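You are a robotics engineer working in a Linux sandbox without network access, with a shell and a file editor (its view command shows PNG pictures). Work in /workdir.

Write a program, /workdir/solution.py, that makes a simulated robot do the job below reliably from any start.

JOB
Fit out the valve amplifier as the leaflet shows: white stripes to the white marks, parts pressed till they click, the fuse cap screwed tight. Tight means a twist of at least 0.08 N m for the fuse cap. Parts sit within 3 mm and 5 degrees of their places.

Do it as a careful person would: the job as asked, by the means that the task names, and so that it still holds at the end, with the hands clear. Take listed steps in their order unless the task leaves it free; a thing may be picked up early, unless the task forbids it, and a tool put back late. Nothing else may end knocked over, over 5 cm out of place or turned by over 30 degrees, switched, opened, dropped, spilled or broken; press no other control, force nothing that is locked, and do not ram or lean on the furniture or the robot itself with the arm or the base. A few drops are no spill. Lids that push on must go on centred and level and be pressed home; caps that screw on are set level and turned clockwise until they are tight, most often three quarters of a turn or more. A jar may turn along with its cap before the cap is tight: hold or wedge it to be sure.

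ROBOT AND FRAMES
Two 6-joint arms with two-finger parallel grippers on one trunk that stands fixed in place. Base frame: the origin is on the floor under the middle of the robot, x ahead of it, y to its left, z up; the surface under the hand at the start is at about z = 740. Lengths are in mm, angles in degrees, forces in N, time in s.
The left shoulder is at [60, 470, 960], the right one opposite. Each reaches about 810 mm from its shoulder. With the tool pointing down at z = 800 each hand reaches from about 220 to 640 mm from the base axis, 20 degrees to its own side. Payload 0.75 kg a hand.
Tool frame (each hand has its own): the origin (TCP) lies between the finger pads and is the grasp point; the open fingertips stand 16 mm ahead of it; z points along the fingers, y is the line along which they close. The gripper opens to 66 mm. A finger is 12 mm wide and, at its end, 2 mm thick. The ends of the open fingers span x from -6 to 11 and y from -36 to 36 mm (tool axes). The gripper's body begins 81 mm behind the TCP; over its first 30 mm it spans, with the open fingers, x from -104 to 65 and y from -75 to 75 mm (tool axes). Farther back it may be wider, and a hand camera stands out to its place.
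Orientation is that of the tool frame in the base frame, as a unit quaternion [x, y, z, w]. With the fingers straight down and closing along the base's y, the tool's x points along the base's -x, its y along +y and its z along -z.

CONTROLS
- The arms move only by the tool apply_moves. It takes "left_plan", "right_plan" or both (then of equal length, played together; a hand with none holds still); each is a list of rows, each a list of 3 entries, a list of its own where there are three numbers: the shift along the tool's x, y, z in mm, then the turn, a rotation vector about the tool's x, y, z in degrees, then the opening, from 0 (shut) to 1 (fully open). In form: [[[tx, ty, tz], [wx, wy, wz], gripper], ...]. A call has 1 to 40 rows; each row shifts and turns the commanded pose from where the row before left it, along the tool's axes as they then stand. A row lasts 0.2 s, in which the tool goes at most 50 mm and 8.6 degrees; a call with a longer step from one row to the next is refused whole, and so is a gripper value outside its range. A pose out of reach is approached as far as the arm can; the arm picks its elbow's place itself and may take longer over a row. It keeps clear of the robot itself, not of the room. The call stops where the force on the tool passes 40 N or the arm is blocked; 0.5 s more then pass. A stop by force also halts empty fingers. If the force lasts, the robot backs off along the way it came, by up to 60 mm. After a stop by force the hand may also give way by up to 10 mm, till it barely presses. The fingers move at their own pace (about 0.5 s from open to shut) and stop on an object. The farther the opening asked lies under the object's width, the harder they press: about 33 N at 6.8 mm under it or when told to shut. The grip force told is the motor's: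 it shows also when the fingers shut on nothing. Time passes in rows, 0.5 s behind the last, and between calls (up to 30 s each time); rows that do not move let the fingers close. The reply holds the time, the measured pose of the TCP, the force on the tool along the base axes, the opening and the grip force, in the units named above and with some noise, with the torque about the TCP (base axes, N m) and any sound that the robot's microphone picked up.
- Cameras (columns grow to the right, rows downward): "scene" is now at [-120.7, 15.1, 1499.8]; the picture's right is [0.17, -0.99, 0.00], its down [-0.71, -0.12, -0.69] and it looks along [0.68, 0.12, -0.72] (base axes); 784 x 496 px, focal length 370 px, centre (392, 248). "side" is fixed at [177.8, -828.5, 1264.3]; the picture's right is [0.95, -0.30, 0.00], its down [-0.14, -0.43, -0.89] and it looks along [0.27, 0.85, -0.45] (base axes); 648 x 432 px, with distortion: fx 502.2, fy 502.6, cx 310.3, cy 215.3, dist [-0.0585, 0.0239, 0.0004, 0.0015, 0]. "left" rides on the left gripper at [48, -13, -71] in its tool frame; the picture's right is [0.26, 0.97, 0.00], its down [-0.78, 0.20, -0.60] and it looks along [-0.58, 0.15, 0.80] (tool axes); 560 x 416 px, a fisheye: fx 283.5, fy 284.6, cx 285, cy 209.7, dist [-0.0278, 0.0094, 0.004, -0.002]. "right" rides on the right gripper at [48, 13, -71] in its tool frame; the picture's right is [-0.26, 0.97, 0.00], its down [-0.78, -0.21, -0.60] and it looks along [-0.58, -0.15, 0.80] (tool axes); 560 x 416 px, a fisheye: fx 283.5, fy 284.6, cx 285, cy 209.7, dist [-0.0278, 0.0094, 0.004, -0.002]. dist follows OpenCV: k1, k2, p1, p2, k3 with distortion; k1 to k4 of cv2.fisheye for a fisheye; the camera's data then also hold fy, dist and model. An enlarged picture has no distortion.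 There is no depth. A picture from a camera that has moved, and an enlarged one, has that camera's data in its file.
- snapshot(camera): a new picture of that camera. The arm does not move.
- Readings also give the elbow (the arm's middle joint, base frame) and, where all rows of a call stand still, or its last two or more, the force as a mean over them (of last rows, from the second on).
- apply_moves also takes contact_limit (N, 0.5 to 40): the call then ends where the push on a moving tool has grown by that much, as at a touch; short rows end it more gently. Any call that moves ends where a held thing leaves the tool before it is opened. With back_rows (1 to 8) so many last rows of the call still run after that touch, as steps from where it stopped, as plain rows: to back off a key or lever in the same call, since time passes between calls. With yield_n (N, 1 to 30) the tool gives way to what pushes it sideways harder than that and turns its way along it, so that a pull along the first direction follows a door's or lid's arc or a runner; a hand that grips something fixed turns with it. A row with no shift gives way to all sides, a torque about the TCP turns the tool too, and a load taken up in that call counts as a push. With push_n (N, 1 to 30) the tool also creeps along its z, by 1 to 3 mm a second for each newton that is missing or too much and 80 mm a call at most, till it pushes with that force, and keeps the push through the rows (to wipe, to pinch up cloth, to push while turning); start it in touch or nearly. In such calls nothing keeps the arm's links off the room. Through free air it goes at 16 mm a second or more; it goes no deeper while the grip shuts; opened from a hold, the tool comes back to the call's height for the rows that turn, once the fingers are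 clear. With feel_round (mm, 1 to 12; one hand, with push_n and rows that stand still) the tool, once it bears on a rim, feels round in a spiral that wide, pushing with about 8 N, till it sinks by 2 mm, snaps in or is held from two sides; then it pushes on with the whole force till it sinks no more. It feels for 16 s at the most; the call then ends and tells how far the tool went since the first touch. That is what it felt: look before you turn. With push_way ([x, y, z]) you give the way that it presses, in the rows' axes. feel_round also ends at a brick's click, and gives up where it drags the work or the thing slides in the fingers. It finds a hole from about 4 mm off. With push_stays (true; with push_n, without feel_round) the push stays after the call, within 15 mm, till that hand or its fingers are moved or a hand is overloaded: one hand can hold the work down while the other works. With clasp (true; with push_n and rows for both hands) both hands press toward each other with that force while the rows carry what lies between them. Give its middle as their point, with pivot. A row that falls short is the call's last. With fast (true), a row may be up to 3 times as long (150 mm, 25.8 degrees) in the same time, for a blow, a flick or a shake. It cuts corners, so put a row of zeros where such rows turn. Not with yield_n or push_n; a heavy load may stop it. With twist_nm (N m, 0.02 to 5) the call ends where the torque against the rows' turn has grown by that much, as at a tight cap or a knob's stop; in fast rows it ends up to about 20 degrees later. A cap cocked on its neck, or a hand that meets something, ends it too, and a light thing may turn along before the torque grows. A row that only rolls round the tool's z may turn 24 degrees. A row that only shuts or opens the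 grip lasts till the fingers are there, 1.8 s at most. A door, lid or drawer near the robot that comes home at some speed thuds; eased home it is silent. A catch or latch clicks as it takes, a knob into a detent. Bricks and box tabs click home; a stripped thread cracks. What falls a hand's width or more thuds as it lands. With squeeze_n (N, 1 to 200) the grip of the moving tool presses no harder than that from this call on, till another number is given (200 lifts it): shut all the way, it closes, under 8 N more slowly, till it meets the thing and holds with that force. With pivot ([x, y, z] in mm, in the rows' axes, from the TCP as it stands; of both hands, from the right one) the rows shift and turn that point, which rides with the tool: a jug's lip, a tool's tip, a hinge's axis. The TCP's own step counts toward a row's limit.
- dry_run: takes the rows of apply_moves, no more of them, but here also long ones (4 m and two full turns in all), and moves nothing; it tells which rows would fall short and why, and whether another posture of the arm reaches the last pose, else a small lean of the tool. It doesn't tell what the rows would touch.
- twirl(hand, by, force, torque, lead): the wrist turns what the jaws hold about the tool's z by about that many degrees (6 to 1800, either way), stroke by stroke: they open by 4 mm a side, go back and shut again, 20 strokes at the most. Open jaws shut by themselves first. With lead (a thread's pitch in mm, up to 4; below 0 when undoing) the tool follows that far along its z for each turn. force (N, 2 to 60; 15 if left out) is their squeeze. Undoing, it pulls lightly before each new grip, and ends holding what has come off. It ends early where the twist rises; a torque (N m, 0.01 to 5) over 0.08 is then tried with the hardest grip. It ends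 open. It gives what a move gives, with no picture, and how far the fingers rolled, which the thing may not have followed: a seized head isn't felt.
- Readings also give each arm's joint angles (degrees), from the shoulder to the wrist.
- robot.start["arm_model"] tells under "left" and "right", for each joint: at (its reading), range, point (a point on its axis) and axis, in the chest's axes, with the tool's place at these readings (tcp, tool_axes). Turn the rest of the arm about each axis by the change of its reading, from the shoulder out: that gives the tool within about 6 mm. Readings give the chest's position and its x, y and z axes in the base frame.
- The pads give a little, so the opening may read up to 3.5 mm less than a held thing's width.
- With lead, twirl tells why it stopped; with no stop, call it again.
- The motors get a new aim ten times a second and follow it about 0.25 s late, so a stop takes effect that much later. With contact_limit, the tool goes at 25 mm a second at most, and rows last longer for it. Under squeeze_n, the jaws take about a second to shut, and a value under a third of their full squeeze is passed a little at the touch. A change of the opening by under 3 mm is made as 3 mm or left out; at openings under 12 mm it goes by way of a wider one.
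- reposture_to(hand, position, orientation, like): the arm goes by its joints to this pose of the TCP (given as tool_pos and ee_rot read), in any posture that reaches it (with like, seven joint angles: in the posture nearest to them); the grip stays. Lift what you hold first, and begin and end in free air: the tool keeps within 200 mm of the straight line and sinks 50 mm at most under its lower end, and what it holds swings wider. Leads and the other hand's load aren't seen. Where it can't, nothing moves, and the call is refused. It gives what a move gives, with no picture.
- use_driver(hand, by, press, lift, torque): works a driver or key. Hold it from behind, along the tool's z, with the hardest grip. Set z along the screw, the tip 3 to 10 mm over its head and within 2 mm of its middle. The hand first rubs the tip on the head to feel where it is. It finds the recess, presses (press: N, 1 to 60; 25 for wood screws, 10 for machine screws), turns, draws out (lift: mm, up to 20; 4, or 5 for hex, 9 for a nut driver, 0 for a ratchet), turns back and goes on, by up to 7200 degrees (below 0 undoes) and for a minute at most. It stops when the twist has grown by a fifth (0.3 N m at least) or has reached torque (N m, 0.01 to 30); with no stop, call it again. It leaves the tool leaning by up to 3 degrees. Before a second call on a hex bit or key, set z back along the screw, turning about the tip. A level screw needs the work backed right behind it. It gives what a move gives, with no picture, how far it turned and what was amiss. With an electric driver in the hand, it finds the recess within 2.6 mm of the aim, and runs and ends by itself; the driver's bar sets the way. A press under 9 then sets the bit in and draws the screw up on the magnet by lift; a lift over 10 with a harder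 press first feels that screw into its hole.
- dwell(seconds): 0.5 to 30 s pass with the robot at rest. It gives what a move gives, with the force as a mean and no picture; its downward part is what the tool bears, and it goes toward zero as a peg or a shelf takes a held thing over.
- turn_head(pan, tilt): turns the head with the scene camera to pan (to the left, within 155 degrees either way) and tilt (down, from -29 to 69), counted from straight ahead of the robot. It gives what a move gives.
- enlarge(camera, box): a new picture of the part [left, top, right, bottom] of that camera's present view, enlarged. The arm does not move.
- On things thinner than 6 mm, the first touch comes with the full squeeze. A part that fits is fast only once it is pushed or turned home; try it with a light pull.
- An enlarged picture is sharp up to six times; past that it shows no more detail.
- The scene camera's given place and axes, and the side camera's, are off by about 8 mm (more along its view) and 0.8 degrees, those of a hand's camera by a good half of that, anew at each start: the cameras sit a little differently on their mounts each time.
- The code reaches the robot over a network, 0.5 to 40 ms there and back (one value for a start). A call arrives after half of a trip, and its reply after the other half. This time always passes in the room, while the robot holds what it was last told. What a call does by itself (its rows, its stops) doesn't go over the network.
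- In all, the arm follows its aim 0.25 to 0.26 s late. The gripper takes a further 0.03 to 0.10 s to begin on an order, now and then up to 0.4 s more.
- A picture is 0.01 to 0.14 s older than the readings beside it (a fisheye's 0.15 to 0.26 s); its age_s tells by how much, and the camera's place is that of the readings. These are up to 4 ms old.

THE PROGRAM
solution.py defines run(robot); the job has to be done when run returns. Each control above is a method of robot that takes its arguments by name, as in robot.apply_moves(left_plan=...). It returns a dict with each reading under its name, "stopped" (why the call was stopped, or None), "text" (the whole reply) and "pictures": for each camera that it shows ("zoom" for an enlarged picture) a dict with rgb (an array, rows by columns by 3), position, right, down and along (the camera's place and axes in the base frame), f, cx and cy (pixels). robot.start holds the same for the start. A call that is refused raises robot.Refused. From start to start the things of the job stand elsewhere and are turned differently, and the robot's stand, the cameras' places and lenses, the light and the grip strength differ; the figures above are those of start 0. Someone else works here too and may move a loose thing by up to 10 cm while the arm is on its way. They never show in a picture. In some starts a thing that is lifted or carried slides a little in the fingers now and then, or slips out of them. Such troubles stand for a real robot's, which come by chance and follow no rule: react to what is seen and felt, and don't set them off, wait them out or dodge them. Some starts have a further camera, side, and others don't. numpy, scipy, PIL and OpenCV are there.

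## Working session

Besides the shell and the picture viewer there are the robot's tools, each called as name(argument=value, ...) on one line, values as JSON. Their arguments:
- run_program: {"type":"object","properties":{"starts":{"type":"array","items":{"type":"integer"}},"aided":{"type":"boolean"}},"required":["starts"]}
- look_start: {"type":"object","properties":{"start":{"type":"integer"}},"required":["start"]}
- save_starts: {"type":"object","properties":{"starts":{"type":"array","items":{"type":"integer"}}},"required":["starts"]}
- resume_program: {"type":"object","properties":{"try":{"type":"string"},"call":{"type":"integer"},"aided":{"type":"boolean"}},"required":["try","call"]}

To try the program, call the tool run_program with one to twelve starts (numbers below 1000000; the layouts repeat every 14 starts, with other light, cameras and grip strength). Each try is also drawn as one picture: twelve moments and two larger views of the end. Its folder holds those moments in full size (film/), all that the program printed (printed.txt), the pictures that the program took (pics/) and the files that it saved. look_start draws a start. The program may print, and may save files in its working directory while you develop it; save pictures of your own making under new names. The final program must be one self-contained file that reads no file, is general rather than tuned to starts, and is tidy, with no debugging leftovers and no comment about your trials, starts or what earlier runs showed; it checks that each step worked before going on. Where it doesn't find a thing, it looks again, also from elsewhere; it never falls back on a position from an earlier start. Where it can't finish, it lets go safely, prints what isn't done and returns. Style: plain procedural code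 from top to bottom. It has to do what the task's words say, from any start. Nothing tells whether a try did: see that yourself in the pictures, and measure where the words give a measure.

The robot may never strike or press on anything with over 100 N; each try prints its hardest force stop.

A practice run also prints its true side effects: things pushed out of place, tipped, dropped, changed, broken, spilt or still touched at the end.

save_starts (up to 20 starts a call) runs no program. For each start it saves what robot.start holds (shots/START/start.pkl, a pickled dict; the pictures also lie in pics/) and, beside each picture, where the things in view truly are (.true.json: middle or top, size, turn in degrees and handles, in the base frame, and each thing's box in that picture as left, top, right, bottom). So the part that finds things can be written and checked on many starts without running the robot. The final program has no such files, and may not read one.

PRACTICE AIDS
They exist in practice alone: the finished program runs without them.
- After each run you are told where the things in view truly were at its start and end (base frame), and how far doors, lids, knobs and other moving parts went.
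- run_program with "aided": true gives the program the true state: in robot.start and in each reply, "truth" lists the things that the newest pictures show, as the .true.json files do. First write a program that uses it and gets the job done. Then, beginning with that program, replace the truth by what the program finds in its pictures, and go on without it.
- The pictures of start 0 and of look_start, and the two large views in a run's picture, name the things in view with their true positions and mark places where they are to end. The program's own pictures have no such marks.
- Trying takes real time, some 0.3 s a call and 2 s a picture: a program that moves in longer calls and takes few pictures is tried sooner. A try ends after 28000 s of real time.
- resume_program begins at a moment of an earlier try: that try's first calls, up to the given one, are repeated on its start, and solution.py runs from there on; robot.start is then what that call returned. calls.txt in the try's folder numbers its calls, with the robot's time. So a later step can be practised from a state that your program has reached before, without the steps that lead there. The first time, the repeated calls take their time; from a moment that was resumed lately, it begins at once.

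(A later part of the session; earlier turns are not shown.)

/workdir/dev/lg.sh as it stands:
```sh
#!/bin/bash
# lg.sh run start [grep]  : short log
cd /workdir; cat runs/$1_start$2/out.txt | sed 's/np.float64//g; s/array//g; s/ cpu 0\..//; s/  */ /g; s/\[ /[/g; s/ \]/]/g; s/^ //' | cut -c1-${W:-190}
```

```bash
cd /workdir; for s in 311 315; do W=190 sh dev/lg.sh 046 $s | awk '/JOB 10/,/JOB 11/' | grep -v "chassis_fit" | cut -c1-200; done;  W=190 sh dev/lg.sh 046 316 | awk '/JOB 5/,/JOB 6/' | grep -v "chassis_fit" | cut -c1-200
```

```text
1398.6 #736 ======== JOB 10 large valve
1398.6 #736 CHECKPOINT job 10
1398.6 #736 make_room [] 
1406.9 #739 look_closely v260 large valve lying 66/66l 20/10l moved [1. 1. -2.] 2
1414.6 #744 close_on ['left', (31.9)] (True, 31.9)
1416.3 #745 pick_up [] ('large valve', 'left', 'z36 t90 turn-90', 'cost 0.1', False, ([594.9, 392.1, 763.9]), 'q', ([9.7, 45.1, 70.9, 1.9, 66.8, 36.8])) cpu 1.6
1416.3 #746 fit v261 left load_seen score 0.49 sup 60 moved [2.2 -0.3 0.4 -0.6 -2.5 -0.]
1416.3 #746 lies_as_it_did ['left'] (True, (0.49), 'z35 t88 turn-90')
1421.5 #748 fit v262 scene show score 0.66 sup 75 moved [-1.7 1.3 5.7 -0.2 1.5 0.]
1421.5 #748 stripe_turn [] (144.0, 0, [(0.0, 0), (0.02, -86), (0.0, 0)])
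1428.1 #750 fit v263 scene show score 0.60 sup 67 moved [-1.2 -1. 6.8 -0.1 0.9 0.]
1428.1 #750 stripe_turn [] (135.2, 1, [(0.0, 0), (0.02, -86), (0.0, 0), (1.62, 135)])
1428.1 #750 find_stripe ['left', 1] None
1428.1 #750 plan_handover ['left'] ('z62 t42 turn45', 'cost 12.2', ([434.8, 52.7, 1009.7])) cpu 51.1
1463.0 #752 fit v264 left load_seen score 0.68 sup 81 moved [-0.9 -0.5 5.6 0.2 0.1 -0.]
1463.0 #752 lies_as_it_did ['left'] (True, (0.68), 'z30 t88 turn135')
1467.3 #754 fit v265 right hand_over score 0.44 sup 31 moved [-0.1 2.3 2.2 0.6 -1.1 -0.]
1473.8 #758 close_on ['right', (42.0)] (True, 39.5)
1479.8 #761 CHECKPOINT taken
1479.8 #761 stripe_turn [] (0.0, 0, [(0.0, 0)])
1485.4 #763 fit v266 scene show score 0.73 sup 78 moved [1.4 3.1 0.3 -0.3 0.9 -0.]
1485.4 #763 stripe_turn [] (0.2, 1, [(0.0, 0), (1.16, 0)])
1487.9 #765 fit v267 scene show score 0.69 sup 76 moved [-1.8 0.9 -0.8 -0.3 0.9 0.]
1487.9 #765 stripe_turn [] (0.1, 2, [(0.0, 0), (1.16, 0), (0.67, 0)])
1487.9 #765 find_stripe ['right', 2] None
1502.1 #767 line_up ['right'] ('z61 t42 turn45', 'q', ([69. , 32.3, 84.3, -34.8, 28.8, -130.1]))
1502.1 #770 fit v269 right load_seen score 0.24 sup 22 moved [4. -6.6 2.6 -2.5 -0.8 -0.2]
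1502.1 #770 LOAD views 2 foot [5.7 -7.2 32.1] lean [-0.9 2.6] change [4. -6.6 2.6 -2.5 -0.8 -0.2]
1502.1 #770 TROUBLE the large valve is not to be seen in the hand in ['persist', 'fit_part', 'fit_part', 'seat_part', 'seat_part', 'pass_rim']
1502.1 #770 PRINT Trouble: the large valve is not to be seen in the hand.
1511.0 #773 fit v271 scene check_chassis score 0.89 sup 393 moved [0. -0. 0. 0. 0. -0.]
1511.0 #773 check_chassis [] ((0.0), ([345.4, 37.5, 788. , 0. , 0. , -90.]))
1511.0 #779 survey 5s 4 of 4 black k/s79(306,-299) large v/l56(642,250) grey kn/s83(494,-160) grey kn/s80(468,-384)
1511.0 #779 ======== JOB 10 large valve
1511.0 #779 CHECKPOINT job 10
1511.0 #779 CHECKPOINT taken
1511.0 #779 stripe_turn [] (0.0, 0, [(0.0, 0)])
1525.8 #781 fit v278 scene show score 0.31 sup 35 moved [-10.2 4.1 3.2 -1. 6.7 -0.]
1525.8 #781 stripe_turn [] (1.7, 1, [(0.0, 0), (1.08, 1)])
1528.4 #783 fit v279 scene show score 0.32 sup 34 moved [1.3 0.8 3.8 -0.8 1.2 0.]
1528.4 #783 stripe_turn [] (1.7, 1, [(0.0, 0), (1.08, 1), (0.08, 46)])
1538.9 #786 fit v280 scene show score 0.34 sup 38 moved [-2.9 -2.1 2.4 -1.8 1.6 0.]
1538.9 #786 stripe_turn [] (1.7, 1, [(0.0, 0), (1.08, 1), (0.08, 46), (0.0, 0)])
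1546.5 #788 fit v281 scene show score 0.54 sup 62 moved [-4.9 2.6 4.1 1.4 6.9 0.]
1546.5 #788 stripe_turn [] (1.7, 1, [(0.0, 0), (1.08, 1), (0.08, 46), (0.0, 0), (0.0, 0)])
1546.5 #788 find_stripe ['right', 2] None cpu 1.2
1558.3 #790 line_up ['right'] ('z61 t42 turn43', 'q', ([69.4, 32.2, 84.1, -36.5, 30. , -127.2])) cpu 1.3
1558.3 #793 fit v283 right load_seen score 0.20 sup 17 moved [-3. 2. 3.4 2.4 3. 0.]
1558.3 #793 LOAD views 2 foot [-0.7 1.1 35.1] lean [3. -2.4] change [-3. 2. 3.4 2.4 3. 0.]
1558.3 #793 TROUBLE the large valve is not to be seen in the hand in ['persist', 'fit_part', 'fit_part', 'seat_part', 'seat_part', 'pass_rim']
1558.3 #793 PRINT Trouble: the large valve is not to be seen in the hand.
1567.1 #796 fit v285 scene check_chassis score 0.89 sup 394 moved [0. -0. 0. 0. 0. -0.]
1567.1 #796 check_chassis [] ((0.0), ([345.4, 37.5, 788. , 0. , 0. , -90.]))
1567.1 #802 survey 6s 4 of 4 black k/s79(306,-299) large v/l56(642,250) grey kn/s83(494,-160) grey kn/s80(468,-384)
1567.1 #802 ======== JOB 10 large valve
1567.1 #802 CHECKPOINT job 10
1567.1 #802 CHECKPOINT taken
1567.1 #802 stripe_turn [] (0.0, 0, [(0.0, 0)])
1582.2 #804 fit v292 scene show score 0.19 sup 20 moved [1. -1.5 0.3 -0.6 -1.7 0.]
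1582.2 #804 stripe_turn [] (76.5, 0, [(0.0, 0), (0.01, 26)])
1591.0 #806 fit v293 scene show score 0.37 sup 40 moved [-2.3 -1.8 6.4 -0.5 2.1 0.]
1591.0 #806 stripe_turn [] (167.0, 0, [(0.0, 0), (0.01, 26), (0.0, 0)])
1595.0 #808 fit v294 scene show score 0.18 sup 20 moved [-4.2 -0.6 -5.7 0.8 2.4 -0.]
1595.0 #808 stripe_turn [] (-113.0, 0, [(0.0, 0), (0.01, 26), (0.0, 0), (0.07, -167)])
1599.0 #810 fit v295 scene show score 0.43 sup 50 moved [0.2 -3.7 7.4 -2.2 2.8 -0.]
1599.0 #810 stripe_turn [] (-23.0, 0, [(0.0, 0), (0.01, 26), (0.0, 0), (0.07, -167), (0.0, 0)])
1602.0 #812 fit v296 scene show score 0.26 sup 29 moved [-5.4 5.7 -0.1 3.6 3. 0.]
1602.0 #812 stripe_turn [] (67.0, 0, [(0.0, 0), (0.01, 26), (0.0, 0), (0.07, -167), (0.0, 0), (0.0, 0)])
1605.8 #814 fit v297 scene show score 0.21 sup 22 moved [2.7 -0.1 4.6 0.6 1.3 -0.]
1605.8 #814 stripe_turn [] (157.0, 0, [(0.0, 0), (0.01, 26), (0.0, 0), (0.07, -167), (0.0, 0), (0.0, 0), (0.0, 0)])
1615.3 #817 fit v298 scene show score 0.44 sup 48 moved [-6.7 3.1 4. 3.9 4.3 -0.]
1615.3 #817 stripe_turn [] (-134.5, 0, [(0.0, 0), (0.01, 26), (0.0, 0), (0.07, -167), (0.0, 0), (0.0, 0), (0.0, 0), (0.0, 0)])
1619.1 #819 fit v299 scene show score 0.17 sup 20 moved [-2.4 -0. 5.1 -1.5 2.8 0.]
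1619.1 #819 stripe_turn [] (-134.0, 0, [(0.0, 0), (0.01, 26), (0.0, 0), (0.07, -167), (0.0, 0), (0.0, 0), (0.0, 0), (0.0, 0), (0.15, 167)])
1619.1 #819 find_stripe ['right', 2] None cpu 2.6
1619.1 #819 TROUBLE the seat of the large valve is out of reach in ['fit_part', 'fit_part', 'seat_part', 'seat_part', 'line_up']
1619.1 #819 PRINT Trouble: the seat of the large valve is out of reach.
1630.0 #825 set_down ['right'] [465. -201.2 768.]
1634.2 #827 fit v300 scene check_chassis score 0.89 sup 394 moved [0. 0. 0. 0. 0. -0.]
1634.2 #827 check_chassis [] ((0.0), ([345.4, 37.5, 788. , 0. , 0. , -90.]))
1634.2 #833 survey 6s 5 of 5 black k/s79(306,-299) large v/l55(642,250) large v/l49(476,-202) grey kn/s83(494,-160) grey kn/s80(468,-384)
1634.2 #833 ======== JOB 10 large valve
1634.2 #833 CHECKPOINT job 10
1634.2 #833 make_room [] 
1648.7 #835 look_closely v307 large valve lying 53/51l 22/17l moved [1. -0. -0.] 1
1655.6 #839 close_on ['right', (31.9)] (True, 31.9)
1657.5 #840 pick_up [] ('large valve', 'right', 'z36 t90 turn-90', 'cost 0.1', False, ([478.1, -201.8, 762.2]), 'q', ([31.2, 39.4, 81.3, -6.1, 60. , -77.4])) cpu 1.7
1657.5 #841 fit v308 right load_seen score 0.51 sup 66 moved [-0.3 0.8 0.1 0.6 -0.5 -0.1]
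1657.5 #841 lies_as_it_did ['right'] (True, (0.51), 'z36 t90 turn-90')
1661.8 #843 fit v309 scene show score 0.62 sup 73 moved [-3.2 -0.3 0.3 -0.1 1. 0.]
1661.8 #843 stripe_turn [] (144.0, 0, [(0.0, 0), (0.0, 0), (0.0, 0)])
1667.5 #845 fit v310 scene show score 0.61 sup 74 moved [-3.7 -1.9 2.2 0.2 0.7 0.]
1667.5 #845 stripe_turn [] (-148.5, 0, [(0.0, 0), (0.0, 0), (0.0, 0), (0.0, 0)])
1670.6 #847 fit v311 scene show score 0.69 sup 72 moved [-2.3 -3. 2.1 -0.6 0.7 0.]
1670.6 #847 stripe_turn [] (-134.3, 1, [(0.0, 0), (0.0, 0), (0.0, 0), (0.0, 0), (0.46, -134)])
1670.6 #847 find_stripe ['right', 1] None
1670.6 #847 plan_handover ['right'] ('z62 t-0 turn-120', 'cost 0.9', ([421.7, -75.3, 1001.2]))
1674.1 #849 fit v312 right load_seen score 0.56 sup 71 moved [-0.4 -0.5 -0. -0.6 0.6 -0.]
1674.1 #849 lies_as_it_did ['right'] (True, (0.56), 'z36 t90 turn44')
1679.2 #851 fit v313 left hand_over score 0.52 sup 39 moved [3.9 0.2 1.6 0. -1.3 -0.]
1687.6 #857 close_on ['left', (42.0)] (True, 40.7)
1694.2 #860 CHECKPOINT taken
1694.2 #860 stripe_turn [] (0.0, 0, [(0.0, 0)])
1696.8 #862 fit v314 scene show score 0.69 sup 76 moved [0.4 4.2 -0. 0.8 -0.1 -0.]
1696.8 #862 stripe_turn [] (0.7, 1, [(0.0, 0), (0.55, 0)])
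1699.4 #864 fit v315 scene show score 0.68 sup 77 moved [-2.4 3.7 -0. 0.5 0.4 -0.]
1699.4 #864 stripe_turn [] (0.1, 2, [(0.0, 0), (0.55, 0), (1.38, 0)])
1699.4 #864 find_stripe ['left', 2] None
1702.5 #865 line_up ['left'] ('z65 t0 turn-120', 'q', ([55.1, 27.4, 79.8, 0.2, 72.1, 114.5]))
1702.5 #868 fit v317 left load_seen score 0.58 sup 105 moved [-0.8 0.9 -0.5 0.5 0.1 0.]
1702.5 #868 LOAD views 2 foot [1. 0.8 31.3] lean [-0. -0.8] change [-0.8 0.9 -0.5 0.5 0.1 0.]
1710.1 #874 bear_down ['left', 10.5, 0] (([-0.3, -0.1, 10.2, 0.1, 0.2, 0.2]), 'F', ([-3.3, 4.7, 0.6]), 'w', 40.7)
1711.2 #875 bear_down ['left', 7.0, 0] (([0.2, 0.2, 9.1, 0.1, 0.1, 0.2]), 'F', ([1. , -1.5, 2.5]), 'w', 40.7)
1712.3 #876 bear_down ['left', 7.0, 2] (([-0.1, -0. , 6.1, -0. , 0.1, -0.3]), 'F', ([0.8, -0.1, 2.9]), 'w', 40.7)
1712.3 #876 sinks_past ['left', 14] True
1712.3 #879 fit v320 left load_seen score 0.62 sup 113 moved [0.2 -0.2 0.1 -0.2 -0.1 -0.]
1712.3 #879 LOAD views 2 foot [-0.2 -0.2 6.2] lean [-0. 0.2] change [0.2 -0.2 0.1 -0.2 -0.1 -0.]
1715.0 #880 bear_down ['left', -2] (([0.5, 0. , 1.5, -0.1, -0.1, 0.5]), 'F', ([2.7, -3.1, 10.6]), 'w', 40.7)
1716.3 #881 bear_down ['left', (-3.5), 5] (([0.5, 0.1, 1.4, 0.1, -0. , -0.]), 'F', ([-0.8, 1.8, 14.3]), 'w', 40.7)
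1717.7 #882 bear_down ['left', (-3.6), 10] (([0.5, -0. , 1.3, 0.2, -0.2, -0.]), 'F', ([2.9, -3.8, 20.6]), 'w', 40.7)
1717.7 #883 TEXT apply_moves None heard: snap
1719.0 #883 bear_down ['left', (-3.7), 15] (([0.4, 0. , 0.3, 0.2, -0.3, -0.]), 'F', ([-2.9, 4. , 21.]), 'w', 40.7)
1719.9 #884 bear_down ['left', (-0.2), 5] (([0.4, 0. , 0.3, 0.1, -0.1, -0.]), 'F', ([-5. , 5.6, 4.8]), 'w', 40.7)
1719.9 #884 press_home ['left'] heard: snap
1722.4 #886 ======== JOB 11 large valve
1033.8 #585 ======== JOB 10 large valve
1033.8 #585 CHECKPOINT job 10
1033.8 #585 make_room [] 
1043.8 #588 look_closely v169 large valve lying 69/68l 26/14l moved [-5. -2. 4.] 2
1052.6 #594 close_on ['left', (31.9)] (True, 32.1)
1054.3 #595 pick_up [] ('large valve', 'left', 'z36 t-90 turn90', 'cost 0.1', False, ([541.6, 298.9, 767.3]), 'q', ([22.6, 41.1, 77.6, 3.5, 61.9, -100.8])) cpu 1.7
1054.3 #596 fit v170 left load_seen score 0.66 sup 70 moved [1.1 0.3 1.5 0.3 -1.5 -0.]
1054.3 #596 lies_as_it_did ['left'] (True, (0.66), 'z34 t-89 turn90')
1059.0 #598 fit v171 scene show score 0.67 sup 78 moved [-3.2 0.9 0.4 -0.3 2.3 0.]
1059.0 #598 stripe_turn [] (144.5, 0, [(0.0, 0), (0.0, 0), (0.0, 0)])
1063.5 #600 fit v172 scene show score 0.66 sup 79 moved [-3.3 -1.1 0.2 0.4 2.5 0.]
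1063.5 #600 stripe_turn [] (-148.5, 0, [(0.0, 0), (0.0, 0), (0.0, 0), (0.0, 0)])
1066.5 #602 fit v173 scene show score 0.72 sup 79 moved [-2.3 -3.1 -1.2 -0.5 2.2 -0.]
1066.5 #602 stripe_turn [] (-164.2, 1, [(0.0, 0), (0.0, 0), (0.0, 0), (0.0, 0), (1.16, -164)])
1066.5 #602 find_stripe ['left', 1] None
1066.5 #602 plan_handover ['left'] ('z62 t-24 turn-15', 'cost 3.3', ([322. , 51.6, 1087.2]))
1073.4 #604 fit v174 left load_seen score 0.35 sup 37 moved [-4.5 3.2 4.8 2.7 2.8 -0.2]
1073.4 #604 lies_as_it_did ['left'] (np.False_, (0.35), 'z29 t-85 turn-106')
1073.4 #605 fit v175 left load_seen score 0.42 sup 44 moved [3.2 0.6 -0.5 1.6 0.6 -0.]
1073.4 #605 lies_as_it_did ['left'] (True, (0.42), 'z30 t-84 turn-106')
1077.8 #607 fit v176 scene show score 0.29 sup 31 moved [4.5 1.3 -1.2 0.5 -3.3 0.]
1077.8 #608 fit v177 scene find_load score 0.67 sup 73 moved [7.9 -2.5 0.7 1.4 -10.2 1.]
1077.8 #608 fit v177 scene find_load score 0.67 sup 70 moved [7. -9.6 1. -0.1 -1.6 -0.2]
1077.8 #608 fit v177 scene find_load score 0.66 sup 71 moved [0.9 -8. -0.9 3.1 9.9 -0.7]
1077.8 #608 fit v177 scene find_load score 0.57 sup 57 moved [-5.7 -5.3 -0.7 5.1 20.8 -1.1]
1077.8 #608 fit v177 scene find_load score 0.26 sup 29 moved [-10.8 1.3 1. 1.1 9.4 -0.2]
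1077.8 #608 fit v177 scene find_load score 0.21 sup 20 moved [-0.1 0.3 -2. 0.1 -1.5 0.1]
1077.8 #608 fit v177 scene find_load score 0.22 sup 21 moved [14.3 -0.4 -2.7 1.1 -1.8 0.2]
1077.8 #608 fit v177 scene find_load score 0.25 sup 26 moved [-13. -0. 4.4 -1.3 -5.6 0.5]
1077.8 #608 fit v177 scene find_load score 0.25 sup 26 moved [-17.7 1.8 7.6 1.8 5.8 -0.1]
1077.8 #608 fit v177 scene find_load score 0.17 sup 16 moved [1.9 -0.6 -0.4 -1.1 -1.2 0.1]
1077.8 #608 fit v177 scene find_load score 0.19 sup 16 moved [-20.2 7.4 -0.7 1.5 4.6 -0.3]
1077.8 #608 fit v177 scene find_load score 0.14 sup 14 moved [-0.5 -0.5 1.5 -0.2 -2. 0.1]
1077.8 #608 fit v177 scene find_load score 0.16 sup 19 moved [12.4 -7.1 2.6 1. 1.7 -0.3]
1077.8 #608 fit v177 scene find_load score 0.19 sup 20 moved [-17.5 7.9 3.1 1.8 5.3 -0.4]
1077.8 #608 fit v177 scene find_load score 0.19 sup 22 moved [9.5 -0.3 -12.2 -1.2 -4.7 0.3]
1077.8 #608 fit v177 scene find_load score 0.23 sup 28 moved [1.6 0.6 -15.2 -0.5 -1. 0.1]
1077.8 #608 fit v177 scene find_load score 0.23 sup 27 moved [-8.3 1.5 -16.4 0.6 3.7 -0.1]
1077.8 #608 fit v177 scene find_load score 0.26 sup 30 moved [3. -1.6 -15.2 -3. -8.3 0.3]
1077.8 #608 fit v177 scene find_load score 0.27 sup 31 moved [-5.1 1.3 -15.1 0.7 1.7 -0.1]
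1077.8 #608 fit v177 scene find_load score 0.27 sup 30 moved [-11. 4.8 -13.4 3.2 8.8 -0.6]
1077.8 #608 fit v177 scene find_load score 0.25 sup 27 moved [5.4 -2.9 -2.5 -1.5 -0.4 0.]
1077.8 #608 fit v177 scene find_load score 0.25 sup 27 moved [-1.1 -1.1 -3.4 1.7 11.1 -0.3]
1077.8 #608 fit v177 scene find_load score 0.21 sup 19 moved [-3.1 2.1 -1.3 -0.8 1.6 -0.]
1077.8 #608 fit v177 scene find_load score 0.21 sup 19 moved [16.4 -4.9 0.7 -1.6 -3.6 0.1]
1077.8 #608 fit v177 scene find_load score 0.27 sup 24 moved [14.2 -4.8 -1.9 -1.5 -5.6 0.2]
1077.8 #608 fit v177 scene find_load score 0.28 sup 25 moved [7.6 -2.9 -4.8 1.8 5.7 -0.4]
1077.8 #608 fit v177 scene find_load score 0.26 sup 19 moved [13.5 1.3 13.5 -1.2 -5.4 0.4]
1077.8 #608 fit v177 scene find_load score 0.22 sup 17 moved [11.7 0.7 10.7 0.1 -3.2 0.3]
1077.8 #608 fit v177 scene find_load score 0.23 sup 21 moved [11. -0.1 6.8 -1.6 -8.2 0.5]
1077.8 #608 fit v177 scene find_load score 0.33 sup 32 moved [5.4 3.1 6.7 2.7 -3.7 0.3]
1077.8 #608 fit v177 scene find_load score 0.25 sup 30 moved [7.9 -1.3 3.3 1. -5.5 -0.3]
1077.8 #608 find_load ['left'] z30 t-94 turn-106 cpu 3.6
1077.8 #609 fit v178 left load_seen score 0.34 sup 39 moved [-9.2 3. 3.7 3.7 8.6 -0.2]
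1077.8 #609 lies_as_it_did ['left'] (False, (0.34), 'z27 t-84 turn-106')
1083.0 #611 fit v179 scene show score 0.24 sup 27 moved [-0.4 1.4 0.1 -0.1 -1.9 -0.]
1083.0 #612 fit v180 scene find_load score 0.64 sup 66 moved [16. -10.8 1.7 -2.3 -13.7 0.4]
1083.0 #612 fit v180 scene find_load score 0.63 sup 66 moved [10.6 -9.5 -1.5 0.8 -2.3 -0.2]
1083.0 #612 fit v180 scene find_load score 0.64 sup 67 moved [4.8 -8.2 -3.5 3.8 9.1 -0.7]
1083.0 #612 fit v180 scene find_load score 0.56 sup 61 moved [-4.5 -1.9 -4.7 2.8 18.2 0.3]
1083.0 #612 fit v180 scene find_load score 0.27 sup 29 moved [-4.1 2.1 -2.7 -0.1 2.4 -0.]
1083.0 #612 fit v180 scene find_load score 0.27 sup 29 moved [-6.1 0.9 -1. 2.6 10. -0.2]
< truncated lines 188-252 >
...e valve is not to be seen in the hand in ['persist', 'fit_part', 'fit_part', 'seat_part', 'seat_part', 'pass_rim']
1158.6 #653 PRINT Trouble: the large valve is not to be seen in the hand.
1165.5 #656 fit v202 scene check_chassis score 0.89 sup 351 moved [0. -0. -0. 0. 0. -0.]
1165.5 #656 check_chassis [] ((0.0), ([399. , 28.6, 788. , 0. , 0. , 179.6]))
1165.5 #662 survey 5s 4 of 4 black k/s74(464,-307) large v/l48(618,511) grey kn/s82(388,-119) grey kn/s74(455,-410)
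1165.5 #662 ======== JOB 10 large valve
1165.5 #662 CHECKPOINT job 10
1165.5 #662 CHECKPOINT taken
1165.5 #662 stripe_turn [] (0.0, 0, [(0.0, 0)])
1179.4 #664 fit v209 scene show score 0.27 sup 33 moved [-8.9 3.5 -2. 0.6 1.2 -0.]
1179.4 #664 stripe_turn [] (-2.2, 1, [(0.0, 0), (0.57, -2)])
1182.0 #666 fit v210 scene show score 0.46 sup 54 moved [-7.1 4.4 -1.7 1.5 0.5 -0.]
1182.0 #666 stripe_turn [] (-2.1, 2, [(0.0, 0), (0.57, -2), (0.73, -2)])
1182.0 #666 find_stripe ['right', 2] None
1186.3 #667 line_up ['right'] ('z66 t-25 turn-27', 'q', ([52.1, 45.1, 52.3, 5.3, 58.1, -12.1]))
1186.3 #670 fit v212 right load_seen score 0.24 sup 45 moved [-0.5 4.7 8.2 3.8 0.1 0.1]
1186.3 #670 LOAD views 2 foot [1.3 3.9 39.1] lean [0.2 -3.8] change [-0.5 4.7 8.2 3.8 0.1 0.1]
1186.3 #670 TROUBLE the large valve is not to be seen in the hand in ['persist', 'fit_part', 'fit_part', 'seat_part', 'seat_part', 'pass_rim']
1186.3 #670 PRINT Trouble: the large valve is not to be seen in the hand.
1203.6 #683 survey 7s 5 of 5 black k/s75(464,-307) large v/l60(460,-187) large v/l47(618,511) grey kn/s82(388,-119) grey kn/s73(455,-410)
1203.6 #683 set_down ['right'] [455.8 -410.9 748.] cpu 9.3
1203.6 #684 fit v220 scene check_chassis score 0.89 sup 350 moved [-0. 0. -0. -0. -0. 0.]
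1203.6 #684 check_chassis [] ((0.0), ([399. , 28.6, 788. , 0. , 0. , 179.6]))
1203.6 #690 survey 6s 5 of 5 black k/s74(464,-307) large v/l61(462,-188) large v/l48(618,511) grey kn/s82(388,-119) grey kn/s74(455,-410)
1203.6 #690 ======== JOB 10 large valve
1203.6 #690 CHECKPOINT job 10
1203.6 #690 make_room [] 
1227.1 #692 look_closely v227 large valve lying 64/62l 22/8l moved [-3. 2. 2.] 0
1237.1 #699 close_on ['right', (31.9)] (True, 32.2)
1238.9 #700 pick_up [] ('large valve', 'right', 'z36 t100 turn-91', 'cost 0.1', False, ([459.5, -186.8, 761.8]), 'q', ([38. , 39.1, 83.9, -18.9, 57.6, -81.8])) cpu 1.8
1238.9 #701 fit v228 right load_seen score 0.64 sup 75 moved [1.7 -0.1 -0.3 -0.6 0.9 0.]
1238.9 #701 lies_as_it_did ['right'] (True, (0.64), 'z37 t101 turn-91')
1243.3 #703 fit v229 scene show score 0.58 sup 69 moved [-0.9 1.1 0.7 0. -0.1 -0.]
1243.3 #703 stripe_turn [] (73.8, 1, [(0.0, 0), (0.0, 0), (0.68, 74)])
1243.3 #703 find_stripe ['right', 1] None
1243.3 #703 plan_handover ['right'] ('z62 t-12 turn180', 'cost 1.7', ([429.9, -75.3, 1001.5])) cpu 4.1
1252.0 #705 fit v230 right load_seen score 0.69 sup 80 moved [-0.4 0.2 0.3 0.4 -0.1 -0.]
1252.0 #705 lies_as_it_did ['right'] (True, (0.69), 'z37 t101 turn-165')
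1256.9 #707 fit v231 left hand_over score 0.63 sup 64 moved [0.1 1.5 2. 0.2 0.3 0.]
1264.0 #712 close_on ['left', (42.0)] (True, 40.7)
1270.5 #715 CHECKPOINT taken
1270.5 #715 stripe_turn [] (0.0, 0, [(0.0, 0)])
1277.1 #717 fit v232 scene show score 0.67 sup 80 moved [0.8 2.8 -2.1 1.2 0. 0.]
1277.1 #717 stripe_turn [] (-0.2, 1, [(0.0, 0), (0.29, 0)])
1280.0 #719 fit v233 scene show score 0.67 sup 79 moved [-0.1 3.4 -1.8 1. 0.1 -0.]
1280.0 #719 stripe_turn [] (0.1, 2, [(0.0, 0), (0.29, 0), (0.88, 0)])
1280.0 #719 find_stripe ['left', 2] None
1284.5 #720 line_up ['left'] ('z61 t-12 turn179', 'q', ([45.8, 42.5, 55.4, 8.5, 73.9, -46.7]))
1284.5 #723 fit v235 left load_seen score 0.51 sup 96 moved [-0.2 0.7 -0. 1.1 0.2 0.]
1284.5 #723 LOAD views 2 foot [-0.3 1.6 29.2] lean [0.3 -1.] change [-0.2 0.7 -0. 1.1 0.2 0.]
1292.4 #729 bear_down ['left', 10.5, 0] (([0.2, -0.4, 10.7, -0.2, 0.1, -0.]), 'F', ([3.3, -2.5, 2.5]), 'w', 40.7)
1293.5 #730 bear_down ['left', 7.0, 0] (([0.3, -1.3, 6.6, -0.3, -0.2, -0.]), 'F', ([1.9, -2.4, 3.6]), 'w', 40.7)
1293.5 #730 sinks_past ['left', 14] True
1293.5 #733 fit v238 left load_seen score 0.53 sup 100 moved [0.1 1.2 -0.3 0.8 -0.1 0.]
1293.5 #733 LOAD views 2 foot [0.2 0.2 6.4] lean [-0.2 -0.3] change [0.1 1.2 -0.3 0.8 -0.1 0.]
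1296.4 #734 bear_down ['left', -2] (([0.1, 0.6, 2.1, 0.5, 0.1, 0.2]), 'F', ([-8.2, 8.8, 5.1]), 'w', 40.7)
1297.7 #735 bear_down ['left', (-2.9), 5] (([-0.3, -0.4, 1.9, -0.2, 0.6, -0.2]), 'F', ([-0.8, 0.9, 13.6]), 'w', 40.7)
1299.1 #736 bear_down ['left', (-3.1), 10] (([-0.5, -0.7, 1.6, -0.2, 0.6, -0.2]), 'F', ([0.8, -1.1, 19.5]), 'w', 40.7)
1299.1 #737 TEXT apply_moves None heard: snap
1300.4 #737 bear_down ['left', (-3.4), 15] (([-0.7, -1.3, 0.6, -0.7, 0.9, -0.5]), 'F', ([8.2, -8.3, 26.8]), 'w', 40.7)
1301.4 #738 bear_down ['left', (0.1), 5] (([-0.6, -1.3, 0.7, -0.4, 0.6, -0.5]), 'F', ([-5.5, 4.3, 8.4]), 'w', 40.7)
1301.4 #738 press_home ['left'] heard: snap
1303.9 #740 ======== JOB 11 large valve
606.0 #327 ======== JOB 5 small valve
606.0 #327 CHECKPOINT job 5
606.0 #327 make_room [] cpu 2.2
613.6 #329 look_closely v97 small valve lying 61/61l 40/22l moved [0. -1. 0.] 4
620.8 #333 close_on ['left', (20.8)] (True, 19.5)
622.7 #334 pick_up [] ('small valve', 'left', 'z13 t90 turn-90', 'cost 1.1', False, ([513.7, 240.9, 757.4]), 'q', ([25.4, 42.4, 76.5, 1.3, 61.3, -92.9])) cpu 3.5
622.7 #335 fit v98 left load_seen score 0.65 sup 39 moved [-0.1 0.1 -0.1 0.6 0.1 -0.]
622.7 #335 lies_as_it_did ['left'] (True, (0.65), 'z13 t90 turn-90')
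630.8 #337 fit v99 scene show score 0.60 sup 39 moved [-2. 0.7 1.3 0.2 -0.2 0.]
630.8 #337 stripe_turn [] (0.0, 0, [(0.0, 0), (0.06, -73), (0.0, 0)])
633.6 #339 fit v100 scene show score 0.69 sup 36 moved [-0.6 -0.5 0.7 -0.5 -1.3 0.]
633.6 #339 stripe_turn [] (0.0, 0, [(0.0, 0), (0.06, -73), (0.0, 0), (0.0, 0)])
640.5 #341 fit v101 scene show score 0.58 sup 35 moved [0. 1. 1.8 -0.4 -0.4 -0.]
640.5 #341 stripe_turn [] (0.0, 0, [(0.0, 0), (0.06, -73), (0.0, 0), (0.0, 0), (0.0, 0)])
643.1 #343 fit v102 scene show score 0.71 sup 39 moved [-0.2 0.6 1.8 -0.8 -0.9 -0.]
643.1 #343 stripe_turn [] (0.0, 0, [(0.0, 0), (0.06, -73), (0.0, 0), (0.0, 0), (0.0, 0), (0.0, 0)])
643.1 #343 find_stripe ['left', 1] None
643.1 #343 plan_handover ['left'] ('z45 t36 turn30', 'cost 9.6', ([431.1, 56.1, 1004.7])) cpu 17.5
665.4 #345 fit v103 left load_seen score 0.70 sup 42 moved [-0.6 -0.1 1.7 0.5 -1.8 -0.]
665.4 #345 lies_as_it_did ['left'] (True, (0.7), 'z11 t92 turn100')
669.8 #347 fit v104 right hand_over score 0.29 sup 14 moved [1. 0.3 1. 0.6 -0.2 -0.]
675.3 #350 close_on ['right', (20.4)] (True, 19.2)
681.6 #353 CHECKPOINT taken
681.6 #353 stripe_turn [] (0.0, 0, [(0.0, 0)])
688.7 #355 fit v105 scene show score 0.78 sup 52 moved [-1.1 1. -0.5 0.6 2.3 0.]
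688.7 #355 stripe_turn [] (-1.1, 1, [(0.0, 0), (0.84, -1)])
691.6 #357 fit v106 scene show score 0.70 sup 50 moved [-2.3 0.7 -0.4 0.8 2.3 -0.]
691.6 #357 stripe_turn [] (-1.2, 2, [(0.0, 0), (0.84, -1), (0.95, -1)])
691.6 #357 find_stripe ['right', 2] None
706.1 #359 line_up ['right'] ('z45 t36 turn31', 'q', ([73.1, 48.9, 55.8, -30.7, 51.1, -123.5]))
706.1 #362 fit v108 right load_seen score 0.27 sup 12 moved [2. -1.6 0.7 -5.4 -3.7 -0.]
706.1 #362 LOAD views 2 foot [4.1 -1.2 25.6] lean [-3.8 5.3] change [2. -1.6 0.7 -5.4 -3.7 -0.]
713.7 #368 bear_down ['right', 6.5, 0] (([-1.4, 0.3, 12.7, 0.5, 0.2, 0.3]), 'F', ([-1.6, -3. , 6.8]), 'w', 18.9)
715.2 #369 bear_down ['right', 6.5, 2] (([-1.8, 0.2, 12.6, 0.2, 0.4, 0.3]), 'F', ([-2. , -1.5, 11.4]), 'w', 18.9)
716.8 #370 bear_down ['right', 6.5, 4] (([-1.4, -0.7, 12.5, -0.6, 0.7, -0.5]), 'F', ([-0.4, -3.3, 12.4]), 'w', 18.9)
716.8 #370 sinks_past ['right', 10] False
718.4 #374 fit v111 right load_seen score 0.22 sup 10 moved [-1.1 1.7 0.9 2. 1.5 -0.]
718.4 #374 LOAD views 2 foot [-1.9 1.1 23.2] lean [1.9 -1.8] change [-1.1 1.7 0.9 2. 1.5 -0.]
718.4 #374 TROUBLE the small valve is not to be seen in the hand in ['persist', 'fit_part', 'fit_part', 'seat_part', 'seat_part', 'pass_rim']
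718.4 #374 PRINT Trouble: the small valve is not to be seen in the hand.
727.0 #377 fit v113 scene check_chassis score 0.90 sup 525 moved [-0. 0. 0. 0. 0. 0.]
727.0 #377 check_chassis [] ((0.0), ([345.4, 22. , 788. , -0. , -0. , -90.1]))
727.0 #383 survey 12s 9 of 9 black k/s75(458,-304) brown-b/l57(600,346) large v/l58(723,283) large v/l57(676,374) screen/l57(318,240) screen/l56(349,416) small v/l53(554,316) grey kn/s80(340
727.0 #383 ======== JOB 5 small valve
727.0 #383 CHECKPOINT job 5
727.0 #383 CHECKPOINT taken
727.0 #383 stripe_turn [] (0.0, 0, [(0.0, 0)])
747.7 #385 fit v120 scene show score 0.64 sup 43 moved [-2.3 4.5 -1.1 4.8 3.8 -0.]
747.7 #385 stripe_turn [] (-0.3, 1, [(0.0, 0), (1.31, -1)])
750.3 #387 fit v121 scene show score 0.62 sup 43 moved [-2.3 0.8 -2.5 1.9 2.7 0.]
750.3 #387 stripe_turn [] (-0.3, 2, [(0.0, 0), (1.31, -1), (0.86, 0)])
750.3 #387 find_stripe ['right', 2] None
757.7 #388 line_up ['right'] ('z44 t43 turn32', 'q', ([74.6, 46.4, 63.8, -42.1, 43.8, -112.4]))
757.7 #391 fit v123 right load_seen score 0.31 sup 13 moved [3.9 -3.1 -4.8 -1.4 -2.3 0.1]
757.7 #391 LOAD views 2 foot [4.4 -3.1 20.6] lean [-2.2 1.3] change [3.9 -3.1 -4.8 -1.4 -2.3 0.1]
765.1 #397 bear_down ['right', 6.5, 0] (([0.4, 0.2, 8. , 0.1, -0.2, -0.1]), 'F', ([-0.2, 1.4, 2.7]), 'w', 18.6)
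766.3 #398 bear_down ['right', 5.0, 0] (([-0.8, 0.2, 7.5, 0.3, -0. , 0.3]), 'F', ([-0.8, 3.1, 4.8]), 'w', 18.6)
767.5 #399 bear_down ['right', 5.0, 2] (([-1. , 0. , 7.5, -0. , 0.3, -0.1]), 'F', ([0.3, 1.2, 8.7]), 'w', 18.6)
768.6 #400 bear_down ['right', 5.0, 4] (([-1. , -0.4, 7.4, -0.7, 0.6, -0.5]), 'F', ([-0.9, -2.7, 11.]), 'w', 18.6)
768.6 #400 sinks_past ['right', 10] False
770.4 #404 fit v126 right load_seen score 0.24 sup 9 moved [-0.3 2.4 -2.1 2.6 0.7 -0.1]
770.4 #404 LOAD views 2 foot [-0.8 2.4 18.5] lean [0.9 -2.3] change [-0.3 2.4 -2.1 2.6 0.7 -0.1]
770.4 #404 TROUBLE the small valve is not to be seen in the hand in ['persist', 'fit_part', 'fit_part', 'seat_part', 'seat_part', 'pass_rim']
770.4 #404 PRINT Trouble: the small valve is not to be seen in the hand.
778.8 #407 fit v128 scene check_chassis score 0.90 sup 525 moved [0. 0. 0. 0. 0. 0.]
778.8 #407 check_chassis [] ((0.0), ([345.4, 22. , 788. , -0. , -0. , -90.1]))
778.8 #413 survey 12s 9 of 9 black k/s74(458,-304) brown-b/l57(600,346) large v/l59(723,283) large v/l58(676,374) screen/l57(317,239) screen/l57(348,416) small v/l53(554,316) grey kn/s80(340
778.8 #413 ======== JOB 5 small valve
778.8 #413 CHECKPOINT job 5
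778.8 #413 CHECKPOINT taken
778.8 #413 stripe_turn [] (0.0, 0, [(0.0, 0)])
800.2 #415 fit v135 scene show score 0.34 sup 23 moved [-6.7 3.6 4.1 2.2 0.7 -0.]
800.2 #415 stripe_turn [] (-21.7, 1, [(0.0, 0), (0.84, -19)])
802.8 #417 fit v136 scene show score 0.53 sup 38 moved [-4.8 -0.3 4. -0.7 3. -0.]
802.8 #417 stripe_turn [] (-20.6, 2, [(0.0, 0), (0.84, -19), (0.76, -18)])
802.8 #417 find_stripe ['right', 2] None
810.1 #418 line_up ['right'] ('z49 t45 turn52', 'q', ([69.6, 40.4, 75.4, -30. , 23.1, -138.5]))
810.1 #421 fit v138 right load_seen score 0.20 sup 8 moved [4.4 -0.9 -2.2 -1.7 -4.8 0.3]
810.1 #421 LOAD views 2 foot [5.5 -1.5 23.] lean [-4.8 2.] change [4.4 -0.9 -2.2 -1.7 -4.8 0.3]
810.1 #421 TROUBLE the small valve is not to be seen in the hand in ['persist', 'fit_part', 'fit_part', 'seat_part', 'seat_part', 'pass_rim']
810.1 #421 PRINT Trouble: the small valve is not to be seen in the hand.
827.8 #434 survey 13s 10 of 10 black k/s75(458,-304) brown-b/l57(600,346) large v/l59(675,374) large v/l57(723,283) screen/l58(348,416) screen/l56(318,240) small v/l56(474,-234) small v/l52(
827.8 #434 set_down ['right'] [351.3 -362.9 740.1] cpu 16.0
827.8 #435 fit v146 scene check_chassis score 0.90 sup 524 moved [0. -0. 0. 0. 0. -0.]
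827.8 #435 check_chassis [] ((0.0), ([345.4, 22. , 788. , -0. , -0. , -90.1]))
827.8 #441 survey 11s 10 of 10 black k/s75(458,-304) brown-b/l57(600,345) large v/l58(723,283) large v/l58(676,374) screen/l56(348,416) screen/l56(317,239) small v/l57(474,-234) small v/l53(
827.8 #441 ======== JOB 5 small valve
827.8 #441 CHECKPOINT job 5
827.8 #441 make_room [] 
863.0 #443 look_closely v153 small valve lying 63/62l 38/22l moved [-1. 1. -1.] 1
870.4 #447 close_on ['right', (20.4)] (True, 19.5)
872.3 #448 pick_up [] ('small valve', 'right', 'z18 t100 turn-90', 'cost 0.8', False, ([473.4, -234.4, 757.7]), 'q', ([31.6, 37.4, 87. , -10. , 56.9, -81.8])) cpu 1.7
872.3 #449 fit v154 right load_seen score 0.65 sup 39 moved [1.2 0.4 -0.3 0.3 -1.7 0.]
872.3 #449 lies_as_it_did ['right'] (True, (0.65), 'z19 t98 turn-90')
876.7 #451 fit v155 scene show score 0.55 sup 33 moved [-2.1 -1.6 2.3 -1.5 2.4 0.]
876.7 #451 stripe_turn [] (-101.8, 1, [(0.0, 0), (1.29, -102), (0.0, 0)])
876.7 #451 find_stripe ['right', 1] None
876.7 #451 plan_handover ['right'] ('z45 t-0 turn45', 'cost 1.5', ([321.2, 126.5, 1008.3])) cpu 6.2
889.7 #453 fit v156 right load_seen score 0.63 sup 37 moved [0.5 -1.9 2.1 -5.5 -1.5 0.]
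889.7 #453 lies_as_it_did ['right'] (True, (0.63), 'z17 t104 turn12')
893.9 #455 fit v157 left hand_over score 0.38 sup 18 moved [2. -1.7 -0.5 0.7 0.9 -0.]
900.8 #459 close_on ['left', (20.4)] (True, 18.6)
910.8 #462 CHECKPOINT taken
910.8 #462 stripe_turn [] (0.0, 0, [(0.0, 0)])
912.8 #464 fit v158 scene show score 0.73 sup 48 moved [-0.8 2.2 0.5 0.4 -0.4 0.]
912.8 #464 stripe_turn [] (-0.5, 1, [(0.0, 0), (0.69, 0)])
915.4 #466 fit v159 scene show score 0.70 sup 48 moved [-1.1 0.6 0.3 0.4 0.1 0.]
915.4 #466 stripe_turn [] (-0.8, 2, [(0.0, 0), (0.69, 0), (1.32, -1)])
915.4 #466 find_stripe ['left', 2] None
918.7 #467 line_up ['left'] ('z45 t0 turn46', 'q', ([52.5, 22.3, 94.4, -0.3, 63.4, -82.]))
918.7 #470 fit v161 left load_seen score 0.49 sup 56 moved [-1.5 1.6 -0.6 0.3 0.1 0.]
918.7 #470 LOAD views 2 foot [-1.1 2.3 27.5] lean [0.4 -0.1] change [-1.5 1.6 -0.6 0.3 0.1 0.]
926.3 #476 bear_down ['left', 6.5, 0] (([0.9, 0.7, 9.8, 0.2, -0.4, 0.1]), 'F', ([-1.6, 2.5, 7.6]), 'w', 18.6)
927.5 #477 bear_down ['left', 6.5, 2] (([-0. , 0. , 5. , -0.1, 0.1, -0.2]), 'F', ([1.4, -0.2, 3.6]), 'w', 18.6)
928.5 #478 bear_down ['left', 5.0, 0] (([-0.2, 0.1, 4.2, 0.1, 0.1, -0.1]), 'F', ([6.4, -6.7, -2.3]), 'w', 18.6)
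928.5 #478 sinks_past ['left', 10] True
928.5 #481 fit v164 left load_seen score 0.49 sup 57 moved [-0.2 -0.2 0.4 -0.1 0.2 0.]
928.5 #481 LOAD views 2 foot [-0.1 0.1 4.7] lean [0.4 -0.] change [-0.2 -0.2 0.4 -0.1 0.2 0.]
931.1 #482 bear_down ['left', -2] (([-0.1, 0.4, 1.5, -0. , -0.2, 0.2]), 'F', ([-0.4, 1. , 10.4]), 'w', 18.6)
932.5 #483 bear_down ['left', (-3.5), 5] (([0.6, 0.9, 1.1, 0.1, -0.5, 0.3]), 'F', ([0. , -0.4, 19.8]), 'w', 18.6)
932.5 #484 TEXT apply_moves None heard: snap
933.8 #484 bear_down ['left', (-3.9), 10] (([0.4, 0.7, 0.1, 0.3, -0.3, 0.2]), 'F', ([1.2, 0.3, 23.6]), 'w', 18.6)
934.8 #485 bear_down ['left', (-0.4), 5] (([0.2, 0.2, 0.1, 0.1, -0.1, 0.1]), 'F', ([-2.6, 5. , 5.2]), 'w', 18.6)
934.8 #485 press_home ['left'] heard: snap
937.3 #487 ======== JOB 6 small valve
```

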